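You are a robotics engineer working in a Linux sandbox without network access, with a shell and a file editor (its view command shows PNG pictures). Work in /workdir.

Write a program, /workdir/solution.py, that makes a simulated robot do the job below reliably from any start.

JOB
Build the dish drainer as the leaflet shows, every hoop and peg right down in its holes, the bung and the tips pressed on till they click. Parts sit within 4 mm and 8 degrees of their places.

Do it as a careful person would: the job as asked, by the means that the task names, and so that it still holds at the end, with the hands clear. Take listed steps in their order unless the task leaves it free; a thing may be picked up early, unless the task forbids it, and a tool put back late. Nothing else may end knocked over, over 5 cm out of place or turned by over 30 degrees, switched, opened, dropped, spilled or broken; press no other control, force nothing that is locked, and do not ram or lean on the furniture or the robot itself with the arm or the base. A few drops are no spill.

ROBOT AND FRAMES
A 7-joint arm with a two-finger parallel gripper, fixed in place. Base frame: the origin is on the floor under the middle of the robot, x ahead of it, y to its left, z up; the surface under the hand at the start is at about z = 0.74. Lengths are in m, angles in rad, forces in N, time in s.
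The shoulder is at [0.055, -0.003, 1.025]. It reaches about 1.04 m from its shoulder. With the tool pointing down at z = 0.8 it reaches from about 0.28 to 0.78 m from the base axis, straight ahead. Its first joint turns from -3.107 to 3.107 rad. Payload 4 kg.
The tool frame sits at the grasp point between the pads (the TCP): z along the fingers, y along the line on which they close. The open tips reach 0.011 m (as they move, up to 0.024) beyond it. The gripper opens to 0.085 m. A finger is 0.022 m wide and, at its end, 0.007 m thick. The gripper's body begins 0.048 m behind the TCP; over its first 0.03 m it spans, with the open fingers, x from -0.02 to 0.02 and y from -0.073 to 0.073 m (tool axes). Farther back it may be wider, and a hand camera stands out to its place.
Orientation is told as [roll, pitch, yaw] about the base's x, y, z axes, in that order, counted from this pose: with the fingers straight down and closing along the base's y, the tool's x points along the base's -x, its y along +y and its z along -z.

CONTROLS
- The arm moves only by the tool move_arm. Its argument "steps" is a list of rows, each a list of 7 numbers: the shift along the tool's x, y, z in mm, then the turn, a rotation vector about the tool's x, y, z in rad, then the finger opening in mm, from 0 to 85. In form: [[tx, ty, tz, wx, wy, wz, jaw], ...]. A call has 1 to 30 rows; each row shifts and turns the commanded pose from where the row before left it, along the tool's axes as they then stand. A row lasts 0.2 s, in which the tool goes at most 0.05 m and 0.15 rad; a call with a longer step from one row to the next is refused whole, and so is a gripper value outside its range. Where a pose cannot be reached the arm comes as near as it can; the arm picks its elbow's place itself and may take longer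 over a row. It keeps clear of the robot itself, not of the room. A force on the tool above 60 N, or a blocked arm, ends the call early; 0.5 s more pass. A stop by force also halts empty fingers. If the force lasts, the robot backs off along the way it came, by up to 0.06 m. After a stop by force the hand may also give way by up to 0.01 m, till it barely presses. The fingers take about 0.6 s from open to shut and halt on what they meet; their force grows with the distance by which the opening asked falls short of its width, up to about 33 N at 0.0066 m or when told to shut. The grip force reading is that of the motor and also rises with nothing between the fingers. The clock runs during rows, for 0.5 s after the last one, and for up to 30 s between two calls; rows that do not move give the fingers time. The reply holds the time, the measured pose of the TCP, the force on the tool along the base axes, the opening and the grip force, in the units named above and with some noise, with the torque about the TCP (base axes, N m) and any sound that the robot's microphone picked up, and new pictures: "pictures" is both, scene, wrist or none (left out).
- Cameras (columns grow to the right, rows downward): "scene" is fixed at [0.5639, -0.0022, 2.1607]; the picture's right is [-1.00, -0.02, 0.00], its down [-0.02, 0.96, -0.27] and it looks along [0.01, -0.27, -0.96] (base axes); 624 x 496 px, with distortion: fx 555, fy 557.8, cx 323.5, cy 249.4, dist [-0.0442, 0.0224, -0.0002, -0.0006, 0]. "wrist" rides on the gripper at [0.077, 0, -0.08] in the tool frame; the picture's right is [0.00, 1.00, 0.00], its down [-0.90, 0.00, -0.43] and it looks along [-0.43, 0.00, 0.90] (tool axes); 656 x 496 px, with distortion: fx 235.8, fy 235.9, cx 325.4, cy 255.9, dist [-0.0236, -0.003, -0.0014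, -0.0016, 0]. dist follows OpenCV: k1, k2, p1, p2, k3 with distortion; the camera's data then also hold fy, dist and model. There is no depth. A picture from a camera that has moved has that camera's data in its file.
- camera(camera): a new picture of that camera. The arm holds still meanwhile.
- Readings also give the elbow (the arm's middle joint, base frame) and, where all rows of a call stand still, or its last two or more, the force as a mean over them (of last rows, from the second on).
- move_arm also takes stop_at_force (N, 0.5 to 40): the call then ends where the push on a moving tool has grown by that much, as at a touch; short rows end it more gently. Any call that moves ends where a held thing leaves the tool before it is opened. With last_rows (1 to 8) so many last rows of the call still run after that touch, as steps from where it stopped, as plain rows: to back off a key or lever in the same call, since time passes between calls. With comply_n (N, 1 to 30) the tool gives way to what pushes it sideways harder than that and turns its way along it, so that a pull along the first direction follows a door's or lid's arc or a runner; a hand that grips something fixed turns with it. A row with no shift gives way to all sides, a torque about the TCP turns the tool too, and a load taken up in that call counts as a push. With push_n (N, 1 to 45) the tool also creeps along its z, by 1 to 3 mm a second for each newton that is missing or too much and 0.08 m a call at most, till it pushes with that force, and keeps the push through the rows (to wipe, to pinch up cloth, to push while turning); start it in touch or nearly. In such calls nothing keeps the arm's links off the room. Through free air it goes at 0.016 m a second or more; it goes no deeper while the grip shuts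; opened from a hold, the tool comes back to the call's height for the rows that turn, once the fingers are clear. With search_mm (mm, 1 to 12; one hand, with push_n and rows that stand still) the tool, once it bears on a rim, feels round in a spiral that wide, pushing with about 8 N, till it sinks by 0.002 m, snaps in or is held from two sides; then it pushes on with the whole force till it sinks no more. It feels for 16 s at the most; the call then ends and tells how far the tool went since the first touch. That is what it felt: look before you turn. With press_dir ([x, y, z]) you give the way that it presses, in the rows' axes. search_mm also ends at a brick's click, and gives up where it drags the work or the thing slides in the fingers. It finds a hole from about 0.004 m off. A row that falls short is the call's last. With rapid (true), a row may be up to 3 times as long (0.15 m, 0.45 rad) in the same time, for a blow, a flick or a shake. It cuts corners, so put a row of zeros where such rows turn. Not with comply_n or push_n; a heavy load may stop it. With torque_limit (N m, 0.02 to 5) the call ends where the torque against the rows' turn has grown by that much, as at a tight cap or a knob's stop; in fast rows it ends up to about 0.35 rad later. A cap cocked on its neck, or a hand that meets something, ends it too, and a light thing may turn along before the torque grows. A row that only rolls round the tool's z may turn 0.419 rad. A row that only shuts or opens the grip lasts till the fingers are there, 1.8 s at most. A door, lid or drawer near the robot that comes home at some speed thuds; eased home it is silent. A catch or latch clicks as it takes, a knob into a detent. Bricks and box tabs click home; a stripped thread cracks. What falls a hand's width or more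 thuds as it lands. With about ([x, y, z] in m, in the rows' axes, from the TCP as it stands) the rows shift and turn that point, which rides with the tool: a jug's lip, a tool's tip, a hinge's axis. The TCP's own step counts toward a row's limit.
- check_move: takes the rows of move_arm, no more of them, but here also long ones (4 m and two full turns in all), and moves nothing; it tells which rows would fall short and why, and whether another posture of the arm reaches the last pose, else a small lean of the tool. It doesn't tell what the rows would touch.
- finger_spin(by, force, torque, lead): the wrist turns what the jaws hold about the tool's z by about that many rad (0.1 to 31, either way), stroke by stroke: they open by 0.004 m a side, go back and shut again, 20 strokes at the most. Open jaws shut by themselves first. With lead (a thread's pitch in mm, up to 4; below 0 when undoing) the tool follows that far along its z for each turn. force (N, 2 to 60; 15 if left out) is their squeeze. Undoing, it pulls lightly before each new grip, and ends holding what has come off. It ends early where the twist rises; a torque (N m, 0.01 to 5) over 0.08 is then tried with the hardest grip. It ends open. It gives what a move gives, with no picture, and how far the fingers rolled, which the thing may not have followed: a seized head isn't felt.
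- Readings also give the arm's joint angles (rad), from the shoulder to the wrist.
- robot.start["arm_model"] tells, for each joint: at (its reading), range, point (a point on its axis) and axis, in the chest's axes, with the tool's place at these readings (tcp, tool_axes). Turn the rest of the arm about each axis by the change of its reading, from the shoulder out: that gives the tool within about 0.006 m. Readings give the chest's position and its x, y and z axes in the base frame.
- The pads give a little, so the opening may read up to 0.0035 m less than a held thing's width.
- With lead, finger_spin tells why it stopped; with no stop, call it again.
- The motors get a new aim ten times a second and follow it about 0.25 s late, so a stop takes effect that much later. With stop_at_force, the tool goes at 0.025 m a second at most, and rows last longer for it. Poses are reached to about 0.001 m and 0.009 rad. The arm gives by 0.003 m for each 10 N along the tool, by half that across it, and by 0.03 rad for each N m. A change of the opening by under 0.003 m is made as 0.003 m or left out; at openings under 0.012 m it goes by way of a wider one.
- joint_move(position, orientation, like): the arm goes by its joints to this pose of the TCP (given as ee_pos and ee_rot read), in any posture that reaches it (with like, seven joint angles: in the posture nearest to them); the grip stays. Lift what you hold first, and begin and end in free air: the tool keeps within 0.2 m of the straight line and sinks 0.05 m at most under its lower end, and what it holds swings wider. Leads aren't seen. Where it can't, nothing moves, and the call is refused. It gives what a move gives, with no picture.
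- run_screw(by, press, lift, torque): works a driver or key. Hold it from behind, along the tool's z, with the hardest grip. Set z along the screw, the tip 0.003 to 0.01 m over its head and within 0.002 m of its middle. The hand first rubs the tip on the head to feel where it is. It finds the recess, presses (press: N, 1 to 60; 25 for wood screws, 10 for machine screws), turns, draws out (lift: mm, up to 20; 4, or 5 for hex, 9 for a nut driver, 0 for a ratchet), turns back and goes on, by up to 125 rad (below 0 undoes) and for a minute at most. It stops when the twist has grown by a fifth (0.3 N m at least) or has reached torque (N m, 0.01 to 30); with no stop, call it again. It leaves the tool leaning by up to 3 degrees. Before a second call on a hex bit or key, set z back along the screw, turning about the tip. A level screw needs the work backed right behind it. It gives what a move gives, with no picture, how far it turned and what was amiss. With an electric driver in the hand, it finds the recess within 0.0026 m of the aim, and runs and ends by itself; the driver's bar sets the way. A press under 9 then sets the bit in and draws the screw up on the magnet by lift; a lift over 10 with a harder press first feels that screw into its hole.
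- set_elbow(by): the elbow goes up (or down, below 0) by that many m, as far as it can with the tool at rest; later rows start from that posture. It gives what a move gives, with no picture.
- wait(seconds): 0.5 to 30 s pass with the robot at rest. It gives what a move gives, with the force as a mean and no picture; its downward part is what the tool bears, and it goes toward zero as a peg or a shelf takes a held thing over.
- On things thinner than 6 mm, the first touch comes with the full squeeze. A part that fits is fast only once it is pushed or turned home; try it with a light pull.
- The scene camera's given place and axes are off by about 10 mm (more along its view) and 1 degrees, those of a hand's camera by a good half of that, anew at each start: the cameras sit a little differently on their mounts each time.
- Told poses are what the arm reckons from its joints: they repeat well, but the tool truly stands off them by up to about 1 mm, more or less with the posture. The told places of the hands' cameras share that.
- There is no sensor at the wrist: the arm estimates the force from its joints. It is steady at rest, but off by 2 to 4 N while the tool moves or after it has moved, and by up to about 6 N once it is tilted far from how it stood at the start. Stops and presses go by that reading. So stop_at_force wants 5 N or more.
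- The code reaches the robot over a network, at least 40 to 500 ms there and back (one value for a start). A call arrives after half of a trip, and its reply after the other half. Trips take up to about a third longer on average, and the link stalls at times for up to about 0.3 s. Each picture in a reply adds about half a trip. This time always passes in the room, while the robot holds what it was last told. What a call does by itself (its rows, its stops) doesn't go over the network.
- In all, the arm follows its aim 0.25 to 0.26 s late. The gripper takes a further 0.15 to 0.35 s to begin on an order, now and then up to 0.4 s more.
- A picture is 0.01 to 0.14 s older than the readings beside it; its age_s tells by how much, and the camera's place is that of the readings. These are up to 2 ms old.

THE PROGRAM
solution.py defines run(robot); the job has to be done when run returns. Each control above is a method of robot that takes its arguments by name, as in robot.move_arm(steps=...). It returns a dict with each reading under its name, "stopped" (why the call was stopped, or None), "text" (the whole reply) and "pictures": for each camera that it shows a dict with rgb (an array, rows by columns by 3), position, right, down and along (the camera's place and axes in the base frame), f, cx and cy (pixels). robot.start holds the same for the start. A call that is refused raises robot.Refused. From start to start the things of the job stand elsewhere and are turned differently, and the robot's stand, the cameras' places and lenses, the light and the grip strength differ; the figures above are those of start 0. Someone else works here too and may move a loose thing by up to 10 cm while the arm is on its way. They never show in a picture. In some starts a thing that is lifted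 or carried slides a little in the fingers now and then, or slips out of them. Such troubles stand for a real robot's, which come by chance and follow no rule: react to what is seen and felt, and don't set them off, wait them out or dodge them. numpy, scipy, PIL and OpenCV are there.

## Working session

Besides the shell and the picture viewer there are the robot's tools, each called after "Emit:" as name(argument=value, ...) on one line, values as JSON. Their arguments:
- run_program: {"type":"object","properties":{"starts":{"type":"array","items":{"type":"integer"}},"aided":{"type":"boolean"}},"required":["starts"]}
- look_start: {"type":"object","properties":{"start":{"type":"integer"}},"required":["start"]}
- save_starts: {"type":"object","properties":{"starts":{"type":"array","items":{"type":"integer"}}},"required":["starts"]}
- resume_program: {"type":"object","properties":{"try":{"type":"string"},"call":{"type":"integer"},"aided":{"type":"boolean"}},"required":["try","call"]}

Start 0 reads:
time_s: 0.0
ee_pos: [0.276, -0.4064, 1.0248]
ee_rot: [-0.002, 0.0, 0.0]
ft_force: [0.0, 0.0, 0.0]
wrist_torque: [0.0, 0.0, 0.0]
gripper_width: 0.0851
grip_force: 0.1
joint angles: [-1.061, 0.379, 0.035, 1.452, -0.014, 1.309, -2.044]
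elbow: [0.131, -0.1388, 1.416]
chest position: [-0.0002, 0.0, 1.0249]
chest axes: [[1.0, -0.0002, 0.0], [0.0002, 1.0, 0.0], [0.0, 0.0, 1.0]]
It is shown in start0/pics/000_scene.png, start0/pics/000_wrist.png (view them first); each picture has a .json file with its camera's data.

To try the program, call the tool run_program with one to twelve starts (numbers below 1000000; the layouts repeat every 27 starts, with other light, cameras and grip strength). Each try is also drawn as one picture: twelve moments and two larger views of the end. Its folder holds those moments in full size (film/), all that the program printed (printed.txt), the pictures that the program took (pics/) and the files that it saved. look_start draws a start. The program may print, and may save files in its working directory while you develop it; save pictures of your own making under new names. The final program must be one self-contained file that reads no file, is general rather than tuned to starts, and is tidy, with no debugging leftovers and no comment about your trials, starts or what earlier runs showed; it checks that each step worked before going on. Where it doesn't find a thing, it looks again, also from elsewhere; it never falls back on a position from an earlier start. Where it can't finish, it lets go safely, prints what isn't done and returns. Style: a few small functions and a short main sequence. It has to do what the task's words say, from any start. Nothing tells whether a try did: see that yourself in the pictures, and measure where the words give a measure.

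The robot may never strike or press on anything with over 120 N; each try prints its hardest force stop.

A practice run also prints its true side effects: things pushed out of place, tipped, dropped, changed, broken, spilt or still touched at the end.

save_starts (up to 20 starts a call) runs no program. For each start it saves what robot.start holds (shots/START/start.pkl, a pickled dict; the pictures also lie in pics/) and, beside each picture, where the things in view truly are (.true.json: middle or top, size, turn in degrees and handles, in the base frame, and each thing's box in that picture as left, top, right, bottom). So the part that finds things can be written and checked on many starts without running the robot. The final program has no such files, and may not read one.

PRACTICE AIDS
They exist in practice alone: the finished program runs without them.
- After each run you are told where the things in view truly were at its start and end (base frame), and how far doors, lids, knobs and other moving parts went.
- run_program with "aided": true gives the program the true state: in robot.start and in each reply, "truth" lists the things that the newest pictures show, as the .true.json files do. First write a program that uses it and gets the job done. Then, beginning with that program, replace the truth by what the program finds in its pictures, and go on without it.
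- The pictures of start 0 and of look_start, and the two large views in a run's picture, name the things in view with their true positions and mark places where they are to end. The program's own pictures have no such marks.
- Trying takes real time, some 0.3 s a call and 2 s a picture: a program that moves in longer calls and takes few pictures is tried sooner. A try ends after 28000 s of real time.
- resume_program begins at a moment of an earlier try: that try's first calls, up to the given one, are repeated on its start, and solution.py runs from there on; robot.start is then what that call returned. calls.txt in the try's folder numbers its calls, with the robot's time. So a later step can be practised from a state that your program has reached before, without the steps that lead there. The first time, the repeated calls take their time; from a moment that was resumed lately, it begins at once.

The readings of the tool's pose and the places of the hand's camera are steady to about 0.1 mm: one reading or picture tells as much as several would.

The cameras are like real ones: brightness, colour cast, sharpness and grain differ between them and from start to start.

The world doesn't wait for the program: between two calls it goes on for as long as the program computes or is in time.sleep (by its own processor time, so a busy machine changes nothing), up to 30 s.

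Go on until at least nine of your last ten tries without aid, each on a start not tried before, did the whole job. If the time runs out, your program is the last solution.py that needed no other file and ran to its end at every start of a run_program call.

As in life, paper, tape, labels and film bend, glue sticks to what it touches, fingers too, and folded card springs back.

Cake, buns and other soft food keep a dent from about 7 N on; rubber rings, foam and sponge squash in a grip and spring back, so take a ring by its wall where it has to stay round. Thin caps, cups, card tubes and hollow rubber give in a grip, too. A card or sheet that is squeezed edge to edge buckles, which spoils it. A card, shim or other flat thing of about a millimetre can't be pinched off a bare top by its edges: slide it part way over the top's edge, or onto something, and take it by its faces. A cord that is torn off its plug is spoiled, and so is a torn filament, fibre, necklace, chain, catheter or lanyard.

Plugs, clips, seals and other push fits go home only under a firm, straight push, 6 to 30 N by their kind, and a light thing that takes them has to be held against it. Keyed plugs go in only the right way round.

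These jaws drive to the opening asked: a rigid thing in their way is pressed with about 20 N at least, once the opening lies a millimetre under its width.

```bash
cd /workdir; ls -laR . | head -50; cat start0/pics/*.json; nproc; free -g; python3 -c "import cv2, scipy, numpy; print(cv2.__version__, scipy.__version__, numpy.__version__)"
```

```text
.:
total 16
drwxr-xr-x  4 agent agent 4096 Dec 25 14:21 .
drwxr-xr-x 22 root  root  4096 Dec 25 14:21 ..
drwxr-xr-x  2 agent agent 4096 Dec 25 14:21 pics
drwxr-xr-x  3 agent agent 4096 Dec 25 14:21 start0

./pics:
total 8
drwxr-xr-x 2 agent agent 4096 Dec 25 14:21 .
drwxr-xr-x 4 agent agent 4096 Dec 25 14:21 ..

./start0:
total 12
drwxr-xr-x 3 agent agent 4096 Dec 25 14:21 .
drwxr-xr-x 4 agent agent 4096 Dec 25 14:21 ..
drwxr-xr-x 2 agent agent 4096 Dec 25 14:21 pics

./start0/pics:
total 848
drwxr-xr-x 2 agent agent   4096 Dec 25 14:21 .
drwxr-xr-x 3 agent agent   4096 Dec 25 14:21 ..
-rw-r--r-- 1 agent agent    278 Jan  1  1970 000_scene.json
-rw-r--r-- 1 agent agent 417318 Jan  1  1970 000_scene.png
-rw-r--r-- 1 agent agent    276 Jan  1  1970 000_wrist.json
-rw-r--r-- 1 agent agent 433838 Jan  1  1970 000_wrist.png
{"position": [0.5639, -0.0022, 2.1607], "right": [-0.9998, -0.0183, 0.0], "down": [-0.0176, 0.9623, -0.2715], "along": [0.005, -0.2715, -0.9624], "f": 555.0, "cx": 323.5, "cy": 249.4, "fy": 557.8, "dist": [-0.0442, 0.0224, -0.0002, -0.0006, 0], "model": "radial", "age_s": 0.08}{"position": [0.1996, -0.4069, 1.1045], "right": [0.0011, 1.0, 0.0003], "down": [0.9026, -0.0011, 0.4304], "along": [0.4304, -0.0002, -0.9026], "f": 235.8, "cx": 325.4, "cy": 255.9, "fy": 235.9, "dist": [-0.0236, -0.003, -0.0014, -0.0016, 0], "model": "radial", "age_s": 0.03}2
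               total        used        free      shared  buff/cache   available
Mem:               3           0           3           0           0           3
Swap:              0           0           0
4.12.0 1.16.1 2.3.5
```

View /workdir/start0/pics/000_scene.png

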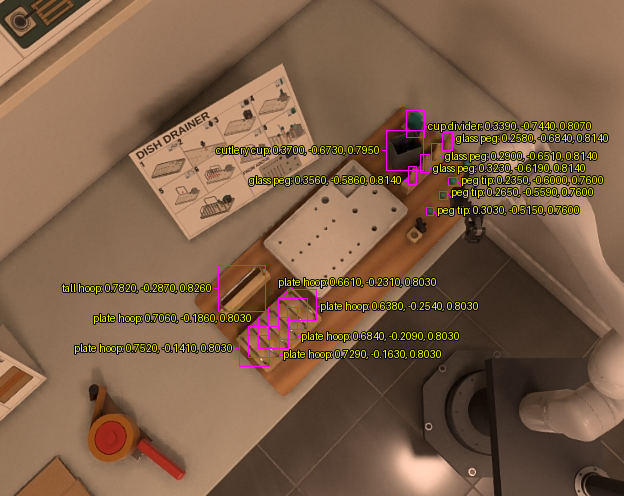

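View /workdir/start0/pics/000_wrist.png

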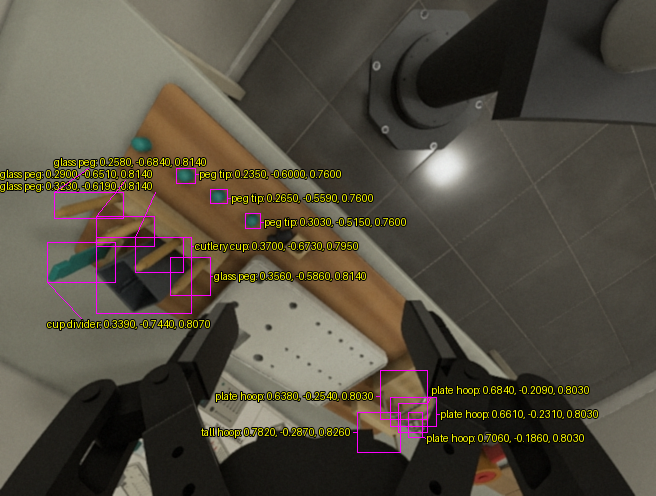

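Emit:
save_starts(starts=[0,1,2,3,4,5,6,7,8,9,10,11,12,13])

```text
shots/0: start.pkl, pics/000_scene.true.json, pics/000_wrist.true.json
shots/1: start.pkl, pics/000_scene.true.json, pics/000_wrist.true.json
shots/2: start.pkl, pics/000_scene.true.json, pics/000_wrist.true.json
shots/3: start.pkl, pics/000_scene.true.json, pics/000_wrist.true.json
shots/4: start.pkl, pics/000_scene.true.json, pics/000_wrist.true.json
shots/5: start.pkl, pics/000_scene.true.json, pics/000_wrist.true.json
shots/6: start.pkl, pics/000_scene.true.json, pics/000_wrist.true.json
shots/7: start.pkl, pics/000_scene.true.json, pics/000_wrist.true.json
shots/8: start.pkl, pics/000_scene.true.json, pics/000_wrist.true.json
shots/9: start.pkl, pics/000_scene.true.json, pics/000_wrist.true.json
shots/10: start.pkl, pics/000_scene.true.json, pics/000_wrist.true.json
shots/11: start.pkl, pics/000_scene.true.json, pics/000_wrist.true.json
shots/12: start.pkl, pics/000_scene.true.json, pics/000_wrist.true.json
shots/13: start.pkl, pics/000_scene.true.json, pics/000_wrist.true.json
```

Emit:
look_start(start=1)

```text
time_s: 0.0
ee_pos: [0.4435, -0.1207, 1.0732]
ee_rot: [0.002, 0.0, 0.0]
ft_force: [0.0, 0.0, 0.0]
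wrist_torque: [0.0, 0.0, 0.0]
gripper_width: 0.0853
grip_force: 0.0
joint angles: [-0.056, 0.222, 0.325, 1.525, -0.072, 1.407, -2.758]
elbow: [0.154, -0.0109, 1.435]
chest position: [0.0001, -0.0001, 1.0248]
chest axes: [[1.0, -0.0002, 0.0], [0.0002, 1.0, 0.0], [0.0, 0.0, 1.0]]
pictures: runs/002_start1/pics/000_scene.png, runs/002_start1/pics/000_wrist.png
```

```bash
cd /workdir; ls shots/0/pics; cat shots/0/pics/000_scene.true.json; python3 -c "
import pickle
s=pickle.load(open('shots/0/start.pkl','rb'))
for k,v in s.items():
    if k=='pictures':
        for c,p in v.items(): print(c,{a:(b.shape if hasattr(b,'shape') else b) for a,b in p.items()})
    else: print(k,v)
"
```

```text
000_scene.json
000_scene.png
000_scene.true.json
000_wrist.json
000_wrist.png
000_wrist.true.json
{"time_s": 0.0, "things": [{"name": "plate hoop", "centre": [0.752, -0.141, 0.803], "size": [0.006, 0.098, 0.099], "yaw": -135.0, "tilt": 0, "foot_top_z": [0.754, 0.853], "box": [239, 335, 269, 366]}, {"name": "plate hoop", "centre": [0.729, -0.163, 0.803], "size": [0.006, 0.098, 0.099], "yaw": -135.0, "tilt": 0, "foot_top_z": [0.754, 0.853], "box": [248, 326, 279, 357]}, {"name": "plate hoop", "centre": [0.706, -0.186, 0.803], "size": [0.006, 0.098, 0.099], "yaw": -135.0, "tilt": 0, "foot_top_z": [0.754, 0.853], "box": [258, 317, 288, 348]}, {"name": "plate hoop", "centre": [0.684, -0.209, 0.803], "size": [0.006, 0.098, 0.099], "yaw": -135.0, "tilt": 0, "foot_top_z": [0.754, 0.853], "box": [268, 307, 297, 339]}, {"name": "plate hoop", "centre": [0.661, -0.231, 0.803], "size": [0.006, 0.098, 0.099], "yaw": -135.0, "tilt": 0, "foot_top_z": [0.754, 0.853], "box": [278, 298, 307, 329]}, {"name": "plate hoop", "centre": [0.638, -0.254, 0.803], "size": [0.006, 0.098, 0.099], "yaw": -135.0, "tilt":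 0, "foot_top_z": [0.754, 0.853], "box": [287, 289, 316, 320]}, {"name": "glass peg", "centre": [0.356, -0.586, 0.814], "size": [0.012, 0.012, 0.12], "yaw": -135.0, "tilt": 0, "foot_top_z": [0.754, 0.874], "box": [408, 166, 416, 184]}, {"name": "glass peg", "centre": [0.323, -0.619, 0.814], "size": [0.012, 0.012, 0.12], "yaw": -135.0, "tilt": 0, "foot_top_z": [0.754, 0.874], "box": [420, 154, 429, 172]}, {"name": "glass peg", "centre": [0.29, -0.651, 0.814], "size": [0.012, 0.012, 0.12], "yaw": -135.0, "tilt": 0, "foot_top_z": [0.754, 0.874], "box": [431, 143, 441, 161]}, {"name": "glass peg", "centre": [0.258, -0.684, 0.814], "size": [0.012, 0.012, 0.12], "yaw": -135.0, "tilt": 0, "foot_top_z": [0.754, 0.874], "box": [442, 132, 452, 150]}, {"name": "tall hoop", "centre": [0.782, -0.287, 0.826], "size": [0.138, 0.006, 0.144], "yaw": -135.0, "tilt": 0, "foot_top_z": [0.754, 0.898], "box": [218, 265, 265, 311]}, {"name": "cutlery cup", "centre": [0.37, -0.673, 0.795], "size": [0.076, 0.054, 0.09], "yaw": -158.0, "tilt": 0, "foot_top_z": [0.75, 0.84], "box": [386, 130, 423, 170]}, {"name": "cup divider", "centre": [0.339, -0.744, 0.807], "size": [0.008, 0.046, 0.106], "yaw": -135.0, "tilt": 2, "foot_top_z": [0.754, 0.86], "box": [406, 110, 424, 137]}, {"name": "peg tip", "centre": [0.303, -0.515, 0.76], "size": [0.018, 0.018, 0.021], "yaw": -135.0, "tilt": 0, "foot_top_z": [0.75, 0.771], "box": [426, 207, 433, 215]}, {"name": "peg tip", "centre": [0.265, -0.559, 0.76], "size": [0.018, 0.018, 0.021], "yaw": -135.0, "tilt": 0, "foot_top_z": [0.75, 0.771], "box": [439, 191, 447, 199]}, {"name": "peg tip", "centre": [0.235, -0.6, 0.76], "size": [0.018, 0.018, 0.021], "yaw": -135.0, "tilt": 0, "foot_top_z": [0.75, 0.771], "box": [448, 177, 457, 185]}]}stopped None
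text time_s: 0.0
ee_pos: [0.276, -0.4064, 1.0248]
ee_rot: [-0.002, 0.0, 0.0]
ft_force: [0.0, 0.0, 0.0]
wrist_torque: [0.0, 0.0, 0.0]
gripper_width: 0.0851
grip_force: 0.1
joint angles: [-1.061, 0.379, 0.035, 1.452, -0.014, 1.309, -2.044]
elbow: [0.131, -0.1388, 1.416]
chest position: [-0.0002, 0.0, 1.0249]
chest axes: [[1.0, -0.0002, 0.0], [0.0002, 1.0, 0.0], [0.0, 0.0, 1.0]]
time_s 0.0
ee_pos [0.276, -0.4064, 1.0248]
ee_rot [-0.002, 0.0, 0.0]
ft_force [0.0, 0.0, 0.0]
wrist_torque [0.0, 0.0, 0.0]
gripper_width 0.0851
grip_force 0.1
joint angles [-1.061, 0.379, 0.035, 1.452, -0.014, 1.309, -2.044]
elbow [0.131, -0.1388, 1.416]
chest position [-0.0002, 0.0, 1.0249]
chest axes [[1.0, -0.0002, 0.0], [0.0002, 1.0, 0.0], [0.0, 0.0, 1.0]]
scene {'position': (3,), 'right': (3,), 'down': (3,), 'along': (3,), 'f': 555.0, 'cx': 323.5, 'cy': 249.4, 'fy': 557.8, 'dist': (5,), 'model': 'radial', 'age_s': 0.08, 'rgb': (496, 624, 3)}
wrist {'position': (3,), 'right': (3,), 'down': (3,), 'along': (3,), 'f': 235.8, 'cx': 325.4, 'cy': 255.9, 'fy': 235.9, 'dist': (5,), 'model': 'radial', 'age_s': 0.03, 'rgb': (496, 656, 3)}
arm_model {'at': [-1.06133, 0.37926, 0.03491, 1.45281, -0.01344, 1.30847, -2.04465], 'range': [[-3.05433, 3.05433], [-2.19911, 2.19911], [-3.05433, 3.05433], [0.03491, 2.53073], [-3.05433, 3.05433], [-2.04204, 2.04204], [-3.05433, 3.05433]], 'point': [[0.06, 0.0, -0.1284], [0.0553, -0.0026, 0.0], [0.0877, -0.0737, 0.1954], [0.1314, -0.1388, 0.3908], [0.2289, -0.3151, 0.3369], [0.2757, -0.4061, 0.3096], [0.276, -0.4062, 0.1421]], 'axis': [[0.0, 0.0, 1.0], [0.873, 0.4877, 0.0], [-0.1805, 0.3232, -0.929], [0.8883, 0.4591, -0.0129], [-0.4406, 0.8598, 0.258], [0.89, 0.456, 0.0001], [-0.0007, 0.0011, 1.0]], 'slides': [False, False, False, False, False, False, False], 'tcp': [0.2761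, -0.4063, 0.0001], 'tool_axes': [[-1.0, 0.0003, -0.0007], [0.0003, 1.0, -0.0011], [0.0007, -0.0011, -1.0]]}
```

View /workdir/runs/002_start1/pics/000_scene.png

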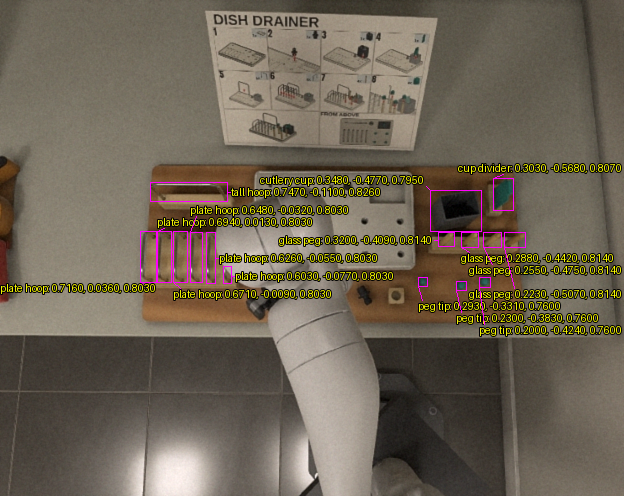

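View /workdir/runs/002_start1/pics/000_wrist.png

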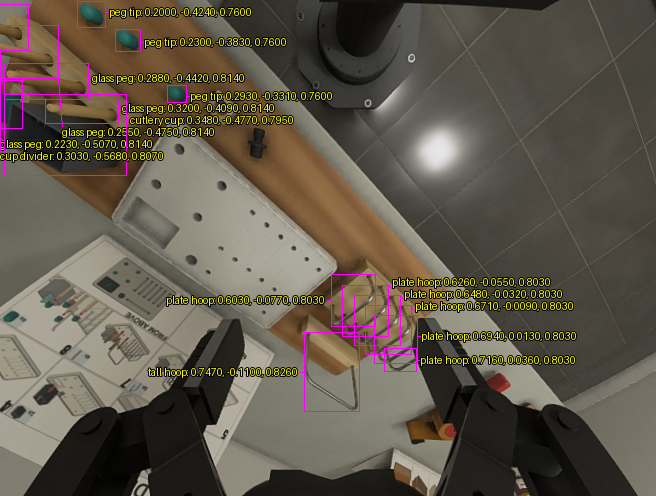

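```bash
cd /workdir; mkdir -p tmp; cat > tmp/mont.py <<'E'
import pickle,cv2,numpy as np,sys
ims=[];ws=[]
for i in range(12):
    s=pickle.load(open(f'shots/{i}/start.pkl','rb'))
    a=s['pictures']['scene']['rgb'][...,::-1].copy(); b=s['pictures']['wrist']['rgb'][...,::-1].copy()
    print(i,s['ee_pos'],s['ee_rot'],a.shape,b.shape,s['pictures']['scene']['position'],s['pictures']['scene']['f'],s['pictures']['wrist']['f'],s['pictures']['wrist']['dist'], s['joint angles'])
    cv2.putText(a,str(i),(5,25),0,1,(0,255,255),2)
    ims.append(cv2.resize(a,(624,496)));ws.append(cv2.resize(b,(624,496)))
for k in range(2):
    cv2.imwrite(f'tmp/m{k}.png',np.vstack([np.hstack(ims[6*k:6*k+3]),np.hstack(ims[6*k+3:6*k+6])]))
    cv2.imwrite(f'tmp/w{k}.png',np.vstack([np.hstack(ws[6*k:6*k+3]),np.hstack(ws[6*k+3:6*k+6])]))
E
python3 tmp/mont.py; python3 -c "
import json
for i in range(14):
    n={}
    for c in ('scene','wrist'):
        for t in json.load(open(f'/workdir/shots/{i}/pics/000_{c}.true.json'))['things']:
            n[(t['name'],tuple(t['centre']))]=t
    print('---',i)
    seen={}
    for k,t in n.items():
        seen.setdefault(t['name'],[]).append(t)
    for k,v in seen.items(): print('  ',k,len(v),v[0]['centre'],v[0]['size'],v[0]['yaw'],v[0]['tilt'],v[0]['foot_top_z'], {a:b for a,b in v[0].items() if a not in ('name','centre','size','yaw','tilt','foot_top_z','box')})
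"
```

```text
0 [0.276, -0.4064, 1.0248] [-0.002, 0.0, 0.0] (496, 624, 3) (496, 656, 3) [ 0.5639 -0.0022  2.1607] 555.0 235.8 [-0.0236 -0.003  -0.0014 -0.0016  0.    ] [-1.061, 0.379, 0.035, 1.452, -0.014, 1.309, -2.044]
1 [0.4435, -0.1207, 1.0732] [0.002, 0.0, 0.0] (496, 624, 3) (496, 656, 3) [ 0.3412 -0.0783  1.8373] 521.8 235.8 [-0.0236 -0.003  -0.0014 -0.0016  0.    ] [-0.056, 0.222, 0.325, 1.525, -0.072, 1.407, -2.758]
2 [-0.0229, -0.4596, 1.0164] [0.0, 0.0, -0.002] (496, 624, 3) (496, 656, 3) [ 0.122  -0.0996  1.7648] 509.9 235.8 [-0.0236 -0.003  -0.0014 -0.0016  0.    ] [-1.749, 0.401, 0.005, 1.447, -0.002, 1.293, -1.389]
3 [0.0988, -0.4494, 1.024] [0.0, 0.0, -0.002] (496, 624, 3) (496, 656, 3) [ 0.2874 -0.1121  1.7793] 521.9 235.8 [-0.0236 -0.003  -0.0014 -0.0016  0.    ] [-1.484, 0.361, 0.005, 1.484, -0.002, 1.299, -1.655]
4 [0.2352, -0.3786, 1.0559] [0.0, -0.002, -0.002] (496, 624, 3) (496, 656, 3) [ 2.0000e-03 -2.0160e-01  2.1775e+00] 647.0 235.8 [-0.0236 -0.003  -0.0014 -0.0016  0.    ] [-1.141, 0.264, 0.002, 1.517, -0.003, 1.36, -2.0]
5 [0.395, -0.3153, 1.0352] [0.0, 0.0, -0.002] (496, 624, 3) (496, 656, 3) [ 0.2551 -0.303   1.8448] 451.4 235.8 [-0.0236 -0.003  -0.0014 -0.0016  0.    ] [-0.71, 0.374, 0.068, 1.428, -0.024, 1.342, -2.361]
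6 [0.4702, -0.2723, 1.0286] [0.0, 0.0, 0.0] (496, 624, 3) (496, 656, 3) [0.4073 0.4059 1.3826] 593.2 235.8 [-0.0236 -0.003  -0.0014 -0.0016  0.    ] [-0.278, 0.475, 0.508, 1.339, -0.229, 1.386, -2.36]
7 [0.0483, -0.4575, 1.0405] [0.0, 0.0, -0.003] (496, 624, 3) (496, 656, 3) [ 0.3557 -0.2761  1.8257] 478.9 235.8 [-0.0236 -0.003  -0.0014 -0.0016  0.    ] [-1.592, 0.367, 0.012, 1.421, -0.005, 1.354, -1.541]
8 [0.237, -0.3938, 1.0482] [0.0, 0.0, 0.0] (496, 624, 3) (496, 656, 3) [0.4571 0.4941 1.9047] 647.0 235.8 [-0.0236 -0.003  -0.0014 -0.0016  0.    ] [-1.131, 0.302, 0.03, 1.491, -0.009, 1.351, -1.981]
9 [0.2924, -0.3504, 1.0214] [0.0, 0.0, 0.0] (496, 624, 3) (496, 656, 3) [ 0.0734 -0.1589  2.141 ] 647.0 235.8 [-0.0236 -0.003  -0.0014 -0.0016  0.    ] [-0.955, 0.291, 0.045, 1.592, -0.014, 1.258, -2.14]
10 [0.4355, -0.1469, 1.0703] [0.0, 0.0, 0.0] (496, 624, 3) (496, 656, 3) [ 0.4992 -0.0884  1.8025] 383.5 235.8 [-0.0236 -0.003  -0.0014 -0.0016  0.    ] [-0.059, 0.227, 0.407, 1.534, -0.091, 1.398, -2.669]
11 [0.538, -0.0764, 1.0178] [0.0, -0.002, 0.0] (496, 624, 3) (496, 656, 3) [ 0.2458 -0.2738  1.8356] 487.2 235.8 [-0.0236 -0.003  -0.0014 -0.0016  0.    ] [0.311, 0.506, 0.773, 1.401, -0.353, 1.374, -2.674]
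--- 0
   plate hoop 6 [0.752, -0.141, 0.803] [0.006, 0.098, 0.099] -135.0 0 [0.754, 0.853] {}
   glass peg 4 [0.356, -0.586, 0.814] [0.012, 0.012, 0.12] -135.0 0 [0.754, 0.874] {}
   tall hoop 1 [0.782, -0.287, 0.826] [0.138, 0.006, 0.144] -135.0 0 [0.754, 0.898] {}
   cutlery cup 1 [0.37, -0.673, 0.795] [0.076, 0.054, 0.09] -158.0 0 [0.75, 0.84] {}
   cup divider 1 [0.339, -0.744, 0.807] [0.008, 0.046, 0.106] -135.0 2 [0.754, 0.86] {}
   peg tip 3 [0.303, -0.515, 0.76] [0.018, 0.018, 0.021] -135.0 0 [0.75, 0.771] {}
--- 1
   plate hoop 6 [0.716, 0.036, 0.803] [0.006, 0.098, 0.099] -135.0 0 [0.754, 0.853] {}
   glass peg 4 [0.32, -0.409, 0.814] [0.012, 0.012, 0.12] -135.0 0 [0.754, 0.874] {}
   tall hoop 1 [0.747, -0.11, 0.826] [0.138, 0.006, 0.144] -135.0 0 [0.754, 0.898] {}
   cutlery cup 1 [0.348, -0.477, 0.795] [0.076, 0.054, 0.09] -125.0 0 [0.75, 0.84] {}
   cup divider 1 [0.303, -0.568, 0.807] [0.008, 0.046, 0.106] -135.0 2 [0.754, 0.86] {}
   peg tip 3 [0.293, -0.331, 0.76] [0.018, 0.018, 0.021] 69.0 0 [0.75, 0.771] {}
--- 2
   plate hoop 6 [0.61, -0.07, 0.803] [0.006, 0.098, 0.099] -135.0 0 [0.754, 0.853] {}
   glass peg 4 [0.214, -0.516, 0.814] [0.012, 0.012, 0.12] -135.0 0 [0.754, 0.874] {}
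   tall hoop 1 [0.641, -0.216, 0.826] [0.138, 0.006, 0.144] -135.0 0 [0.754, 0.898] {}
   cutlery cup 1 [0.268, -0.586, 0.795] [0.076, 0.054, 0.09] 27.0 0 [0.75, 0.84] {}
   cup divider 1 [0.197, -0.674, 0.807] [0.008, 0.046, 0.106] -135.0 2 [0.754, 0.86] {}
   peg tip 3 [0.188, -0.471, 0.76] [0.018, 0.018, 0.021] 110.0 0 [0.75, 0.771] {}
--- 3
   plate hoop 6 [0.646, -0.105, 0.803] [0.006, 0.098, 0.099] -135.0 0 [0.754, 0.853] {}
   glass peg 4 [0.25, -0.551, 0.814] [0.012, 0.012, 0.12] -135.0 0 [0.754, 0.874] {}
   tall hoop 1 [0.676, -0.252, 0.826] [0.138, 0.006, 0.144] -135.0 0 [0.754, 0.898] {}
   cutlery cup 1 [0.342, -0.703, 0.795] [0.076, 0.054, 0.09] -37.0 0 [0.75, 0.84] {}
   cup divider 1 [0.233, -0.709, 0.807] [0.008, 0.046, 0.106] -135.0 2 [0.754, 0.86] {}
   peg tip 3 [0.2, -0.494, 0.76] [0.018, 0.018, 0.021] -135.0 0 [0.75, 0.771] {}
--- 4
   plate hoop 6 [0.681, -0.07, 0.803] [0.006, 0.098, 0.099] -135.0 0 [0.754, 0.853] {}
   glass peg 4 [0.285, -0.515, 0.814] [0.012, 0.012, 0.12] -135.0 0 [0.754, 0.874] {}
   tall hoop 1 [0.711, -0.216, 0.826] [0.138, 0.006, 0.144] -135.0 0 [0.754, 0.898] {}
   cutlery cup 1 [0.32, -0.619, 0.795] [0.076, 0.054, 0.09] -160.0 0 [0.75, 0.84] {}
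   cup divider 1 [0.268, -0.674, 0.807] [0.008, 0.046, 0.106] -135.0 2 [0.754, 0.86] {}
   peg tip 3 [0.291, -0.397, 0.76] [0.018, 0.018, 0.021] 149.0 0 [0.75, 0.771] {}
--- 5
   plate hoop 6 [0.752, -0.141, 0.803] [0.006, 0.098, 0.099] -135.0 0 [0.754, 0.853] {}
   glass peg 4 [0.356, -0.586, 0.814] [0.012, 0.012, 0.12] -135.0 0 [0.754, 0.874] {}
   tall hoop 1 [0.782, -0.287, 0.826] [0.138, 0.006, 0.144] -135.0 0 [0.754, 0.898] {}
   cutlery cup 1 [0.423, -0.697, 0.795] [0.076, 0.054, 0.09] -94.0 0 [0.75, 0.84] {}
   cup divider 1 [0.339, -0.744, 0.807] [0.008, 0.046, 0.106] -135.0 2 [0.754, 0.86] {}
   peg tip 3 [0.301, -0.479, 0.76] [0.018, 0.018, 0.021] 117.0 0 [0.75, 0.771] {}
--- 6
   plate hoop 6 [0.646, -0.105, 0.803] [0.006, 0.098, 0.099] -135.0 0 [0.754, 0.853] {}
   glass peg 4 [0.249, -0.551, 0.814] [0.012, 0.012, 0.12] -135.0 0 [0.754, 0.874] {}
   tall hoop 1 [0.676, -0.252, 0.826] [0.138, 0.006, 0.144] -135.0 0 [0.754, 0.898] {}
   cutlery cup 1 [0.289, -0.671, 0.795] [0.076, 0.054, 0.09] -18.0 0 [0.75, 0.84] {}
   cup divider 1 [0.233, -0.709, 0.807] [0.008, 0.046, 0.106] -135.0 2 [0.754, 0.86] {}
   peg tip 3 [0.232, -0.457, 0.76] [0.018, 0.018, 0.021] -114.0 0 [0.75, 0.771] {}
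--- 7
   plate hoop 6 [0.752, -0.141, 0.803] [0.006, 0.098, 0.099] -135.0 0 [0.754, 0.853] {}
   glass peg 4 [0.356, -0.586, 0.814] [0.012, 0.012, 0.12] -135.0 0 [0.754, 0.874] {}
   tall hoop 1 [0.782, -0.287, 0.826] [0.138, 0.006, 0.144] -135.0 0 [0.754, 0.898] {}
   cutlery cup 1 [0.443, -0.711, 0.795] [0.076, 0.054, 0.09] 68.0 0 [0.75, 0.84] {}
   cup divider 1 [0.339, -0.744, 0.807] [0.008, 0.046, 0.106] -135.0 2 [0.754, 0.86] {}
   peg tip 3 [0.306, -0.53, 0.76] [0.018, 0.018, 0.021] -135.0 0 [0.75, 0.771] {}
--- 8
   plate hoop 6 [0.716, -0.035, 0.803] [0.006, 0.098, 0.099] -135.0 0 [0.754, 0.853] {}
   glass peg 4 [0.32, -0.48, 0.814] [0.012, 0.012, 0.12] -135.0 0 [0.754, 0.874] {}
   tall hoop 1 [0.747, -0.181, 0.826] [0.138, 0.006, 0.144] -135.0 0 [0.754, 0.898] {}
   cutlery cup 1 [0.341, -0.58, 0.795] [0.076, 0.054, 0.09] -23.0 0 [0.75, 0.84] {}
   cup divider 1 [0.303, -0.638, 0.807] [0.008, 0.046, 0.106] -135.0 2 [0.754, 0.86] {}
   peg tip 3 [0.271, -0.424, 0.76] [0.018, 0.018, 0.021] -135.0 0 [0.75, 0.771] {}
--- 9
   plate hoop 6 [0.681, 0.001, 0.803] [0.006, 0.098, 0.099] -135.0 0 [0.754, 0.853] {}
   glass peg 4 [0.285, -0.445, 0.814] [0.012, 0.012, 0.12] -135.0 0 [0.754, 0.874] {}
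   tall hoop 1 [0.711, -0.146, 0.826] [0.138, 0.006, 0.144] -135.0 0 [0.754, 0.898] {}
   cutlery cup 1 [0.327, -0.495, 0.795] [0.076, 0.054, 0.09] 66.0 0 [0.75, 0.84] {}
   cup divider 1 [0.268, -0.603, 0.807] [0.008, 0.046, 0.106] -135.0 2 [0.754, 0.86] {}
   peg tip 3 [0.235, -0.388, 0.76] [0.018, 0.018, 0.021] -135.0 0 [0.75, 0.771] {}
--- 10
   plate hoop 6 [0.716, -0.106, 0.803] [0.006, 0.098, 0.099] -135.0 0 [0.754, 0.853] {}
   glass peg 4 [0.32, -0.551, 0.814] [0.012, 0.012, 0.12] -135.0 0 [0.754, 0.874] {}
   tall hoop 1 [0.747, -0.252, 0.826] [0.138, 0.006, 0.144] -135.0 0 [0.754, 0.898] {}
   cutlery cup 1 [0.386, -0.685, 0.795] [0.076, 0.054, 0.09] -150.0 0 [0.75, 0.84] {}
   cup divider 1 [0.303, -0.709, 0.807] [0.008, 0.046, 0.106] -135.0 2 [0.754, 0.86] {}
   peg tip 3 [0.274, -0.447, 0.76] [0.018, 0.018, 0.021] -135.0 0 [0.75, 0.771] {}
--- 11
   plate hoop 6 [0.716, -0.035, 0.803] [0.006, 0.098, 0.099] -135.0 0 [0.754, 0.853] {}
   glass peg 4 [0.32, -0.48, 0.814] [0.012, 0.012, 0.12] -135.0 0 [0.754, 0.874] {}
   tall hoop 1 [0.747, -0.181, 0.826] [0.138, 0.006, 0.144] -135.0 0 [0.754, 0.898] {}
   cutlery cup 1 [0.359, -0.552, 0.795] [0.076, 0.054, 0.09] 40.0 0 [0.75, 0.84] {}
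   cup divider 1 [0.303, -0.638, 0.807] [0.008, 0.046, 0.106] -135.0 2 [0.754, 0.86] {}
   peg tip 3 [0.349, -0.333, 0.76] [0.018, 0.018, 0.021] 75.0 0 [0.75, 0.771] {}
--- 12
   plate hoop 6 [0.752, 0.001, 0.803] [0.006, 0.098, 0.099] -135.0 0 [0.754, 0.853] {}
   glass peg 4 [0.356, -0.445, 0.814] [0.012, 0.012, 0.12] -135.0 0 [0.754, 0.874] {}
   tall hoop 1 [0.782, -0.146, 0.826] [0.138, 0.006, 0.144] -135.0 0 [0.754, 0.898] {}
   cutlery cup 1 [0.415, -0.589, 0.795] [0.076, 0.054, 0.09] 157.0 0 [0.75, 0.84] {}
   cup divider 1 [0.339, -0.603, 0.807] [0.008, 0.046, 0.106] -135.0 2 [0.754, 0.86] {}
   peg tip 3 [0.306, -0.388, 0.76] [0.018, 0.018, 0.021] -135.0 0 [0.75, 0.771] {}
--- 13
   plate hoop 6 [0.752, 0.001, 0.803] [0.006, 0.098, 0.099] -135.0 0 [0.754, 0.853] {}
   glass peg 4 [0.356, -0.445, 0.814] [0.012, 0.012, 0.12] -135.0 0 [0.754, 0.874] {}
   tall hoop 1 [0.782, -0.146, 0.826] [0.138, 0.006, 0.144] -135.0 0 [0.754, 0.898] {}
   cutlery cup 1 [0.444, -0.556, 0.795] [0.076, 0.054, 0.09] -119.0 0 [0.75, 0.84] {}
   cup divider 1 [0.339, -0.603, 0.807] [0.008, 0.046, 0.106] -135.0 2 [0.754, 0.86] {}
   peg tip 3 [0.311, -0.332, 0.76] [0.018, 0.018, 0.021] -105.0 0 [0.75, 0.771] {}
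```

View /workdir/tmp/m0.png

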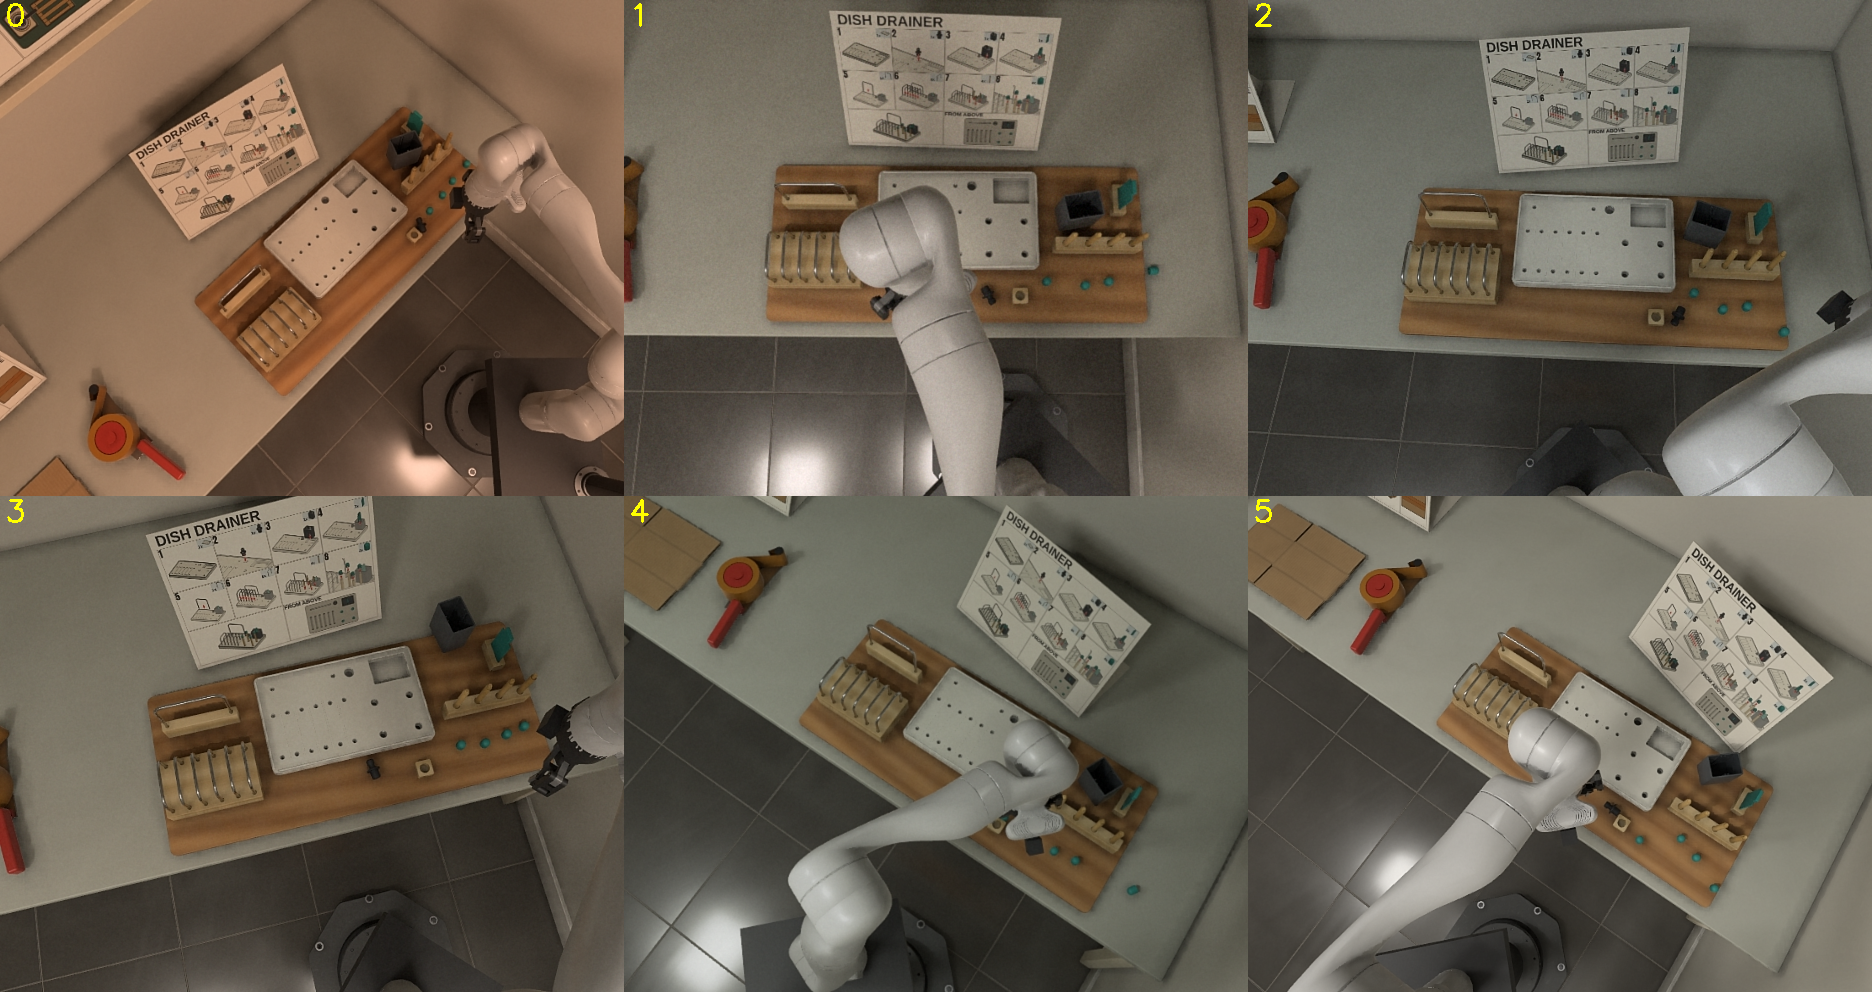

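View /workdir/tmp/m1.png

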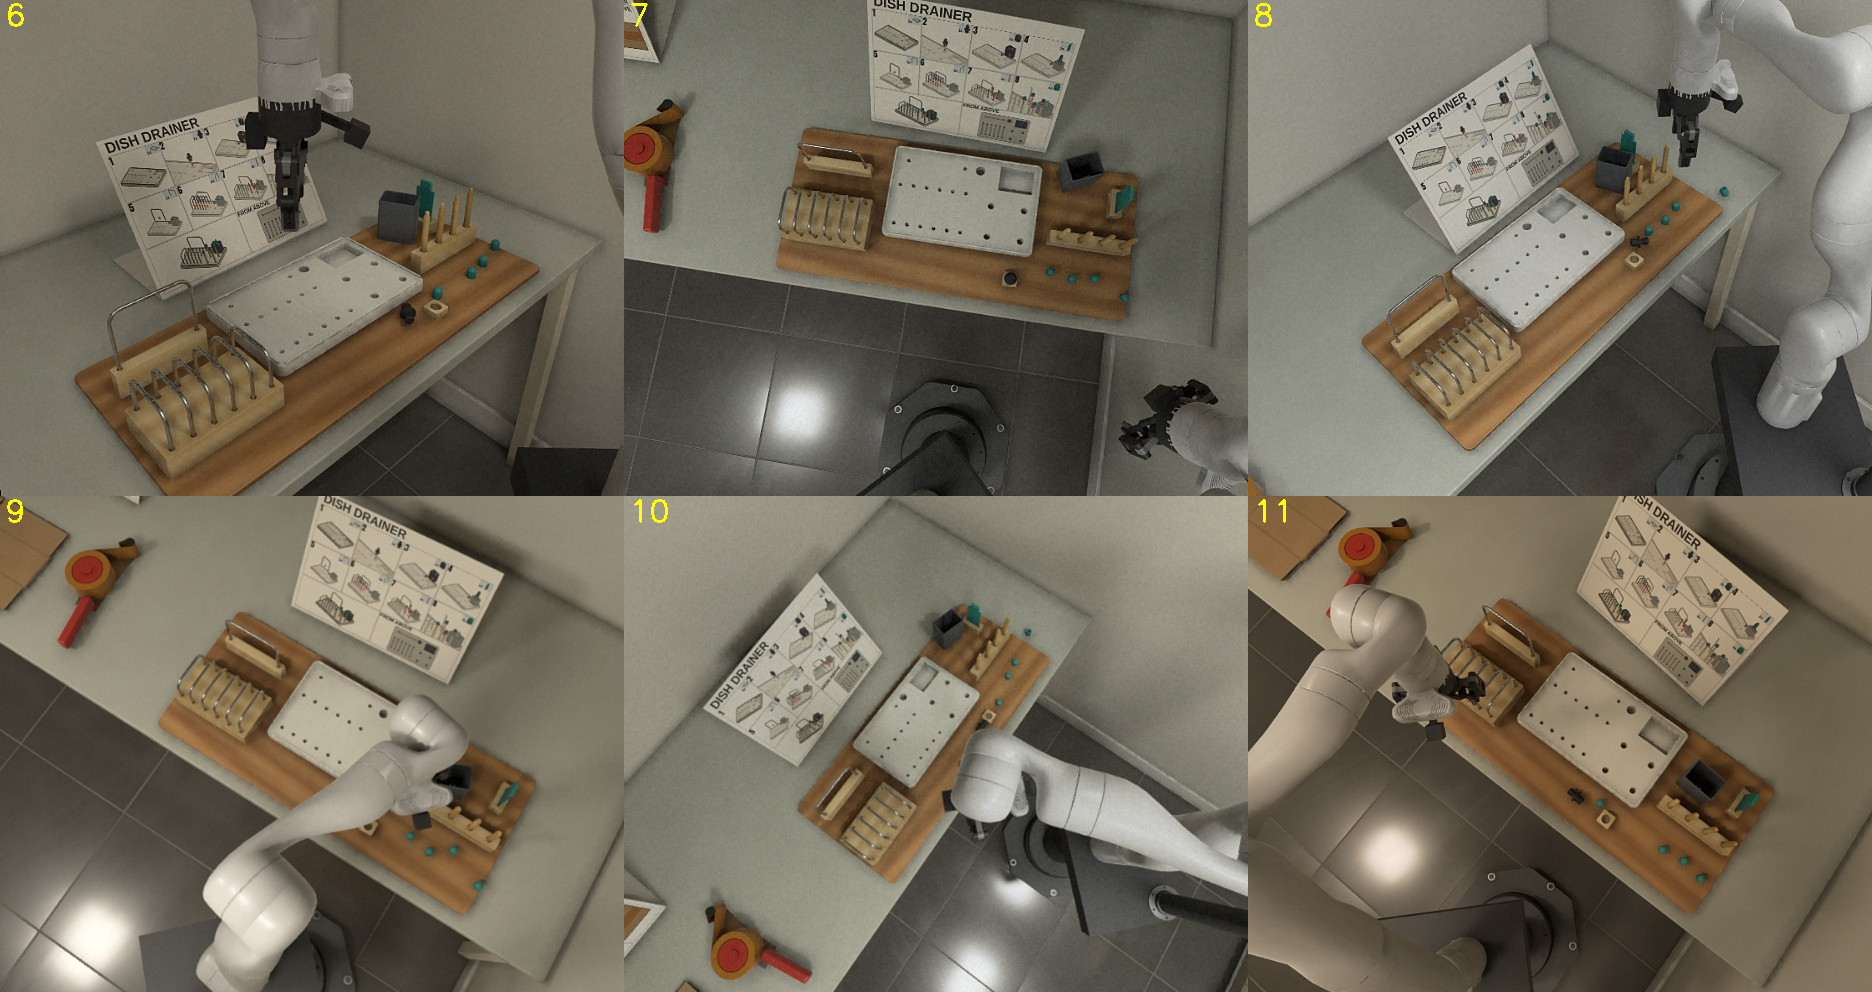

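Emit:
save_starts(starts=[14,15,16,17,18,19,20,21,22,23,24,25,26])

```text
shots/14: start.pkl, pics/000_scene.true.json, pics/000_wrist.true.json
shots/15: start.pkl, pics/000_scene.true.json, pics/000_wrist.true.json
shots/16: start.pkl, pics/000_scene.true.json, pics/000_wrist.true.json
shots/17: start.pkl, pics/000_scene.true.json, pics/000_wrist.true.json
shots/18: start.pkl, pics/000_scene.true.json, pics/000_wrist.true.json
shots/19: start.pkl, pics/000_scene.true.json, pics/000_wrist.true.json
shots/20: start.pkl, pics/000_scene.true.json, pics/000_wrist.true.json
shots/21: start.pkl, pics/000_scene.true.json, pics/000_wrist.true.json
shots/22: start.pkl, pics/000_scene.true.json, pics/000_wrist.true.json
shots/23: start.pkl, pics/000_scene.true.json, pics/000_wrist.true.json
shots/24: start.pkl, pics/000_scene.true.json, pics/000_wrist.true.json
shots/25: start.pkl, pics/000_scene.true.json, pics/000_wrist.true.json
shots/26: start.pkl, pics/000_scene.true.json, pics/000_wrist.true.json
```

```bash
cd /workdir; cat > tmp/base.py <<'E'
import numpy as np, cv2, pickle
from scipy.spatial.transform import Rotation as Rot
R0=np.diag([-1.,1.,-1.])
U=np.array([-1,-1,0])/np.sqrt(2); V=np.array([1,-1,0])/np.sqrt(2); Z=np.array([0,0,1.])
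def rot_of(e): return Rot.from_euler('xyz',e).as_matrix()@R0
def down(yaw,pitch=0.,roll=0.): return rot_of([roll,pitch,yaw])
class Arm:
    def __init__(s,robot):
        s.r=robot; s.last=robot.start; s.jaw=85.; s.n=0
    @property
    def p(s): return np.array(s.last['ee_pos'])
    @property
    def R(s): return rot_of(s.last['ee_rot'])
    def rows(s,p,R,step=0.045,turn=0.14):
        p0,Ra=s.p,s.R
        w=Rot.from_matrix(Ra.T@R).as_rotvec()
        n=int(max(1,np.ceil(np.linalg.norm(p-p0)/step),np.ceil(np.linalg.norm(w)/turn)))
        out=[]
        for i in range(n):
            Ri=Ra@Rot.from_rotvec(w*i/n).as_matrix()
            out.append([*(Ri.T@(p-p0)/n*1000),*(w/n),s.jaw])
        return [[float(x) for x in r] for r in out]
    def go(s,p,R=None,step=0.045,**kw):
        R=s.R if R is None else R
        rows=s.rows(np.array(p,float),R,step)
        for i in range(0,len(rows),30):
            s.last=s.r.move_arm(steps=rows[i:i+30],**kw)
        print('go',np.round(p,4),'err',np.round((s.p-p)*1000,1),np.round(Rot.from_matrix(s.R@R.T).as_rotvec(),3),s.last['stopped'],s.last['ft_force'],s.last['joint angles'])
        return s.last
    def snap(s,name,cam='wrist'):
        r=s.r.camera(camera=cam)
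        pickle.dump({'pic':r['pictures'][cam],'p':s.p,'R':s.R,'truth':r.get('truth'),'last':{k:v for k,v in s.last.items() if k!='pictures'}},open(f'{name}.pkl','wb'))
        return r['pictures'][cam]
E
cat tmp/base.py > solution.py; cat >> solution.py <<'E'
def run(robot):
    a=Arm(robot)
    tr=robot.start['truth']
    print(tr)
    T=tr if isinstance(tr,list) else tr['things']
    o=np.array([t for t in T if t['name']=='tall hoop'][0]['centre']); o[2]=0
    P=lambda u,v,z:o+u*U+v*V+z*Z
    y=-np.pi/4
    a.jaw=85
    k=0
    for u,v,z,pitch in [(0.27,-0.1,1.05,0),(0.27,-0.1,0.95,0.0),(0.27,-0.05,0.88,0.0),(0.27,-0.05,0.98,-0.5),(0.17,-0.02,0.98,-0.6),(0.37,-0.02,0.98,-0.6),(0.55,-0.15,0.98,0),(0.55,-0.25,0.9,0),(0.0,-0.12,0.98,0),(0.33,-0.25,0.85,0)]:
        if z<0.95:
            a.go(P(u,v,0.98),down(y,pitch))
        a.go(P(u,v,z),down(y,pitch))
        a.snap(f'v{k}'); k+=1
        if z<0.95:
            a.go(P(u,v,0.98),down(y,pitch))
    print(a.last['text'])
E
```

```text
(no output)
```

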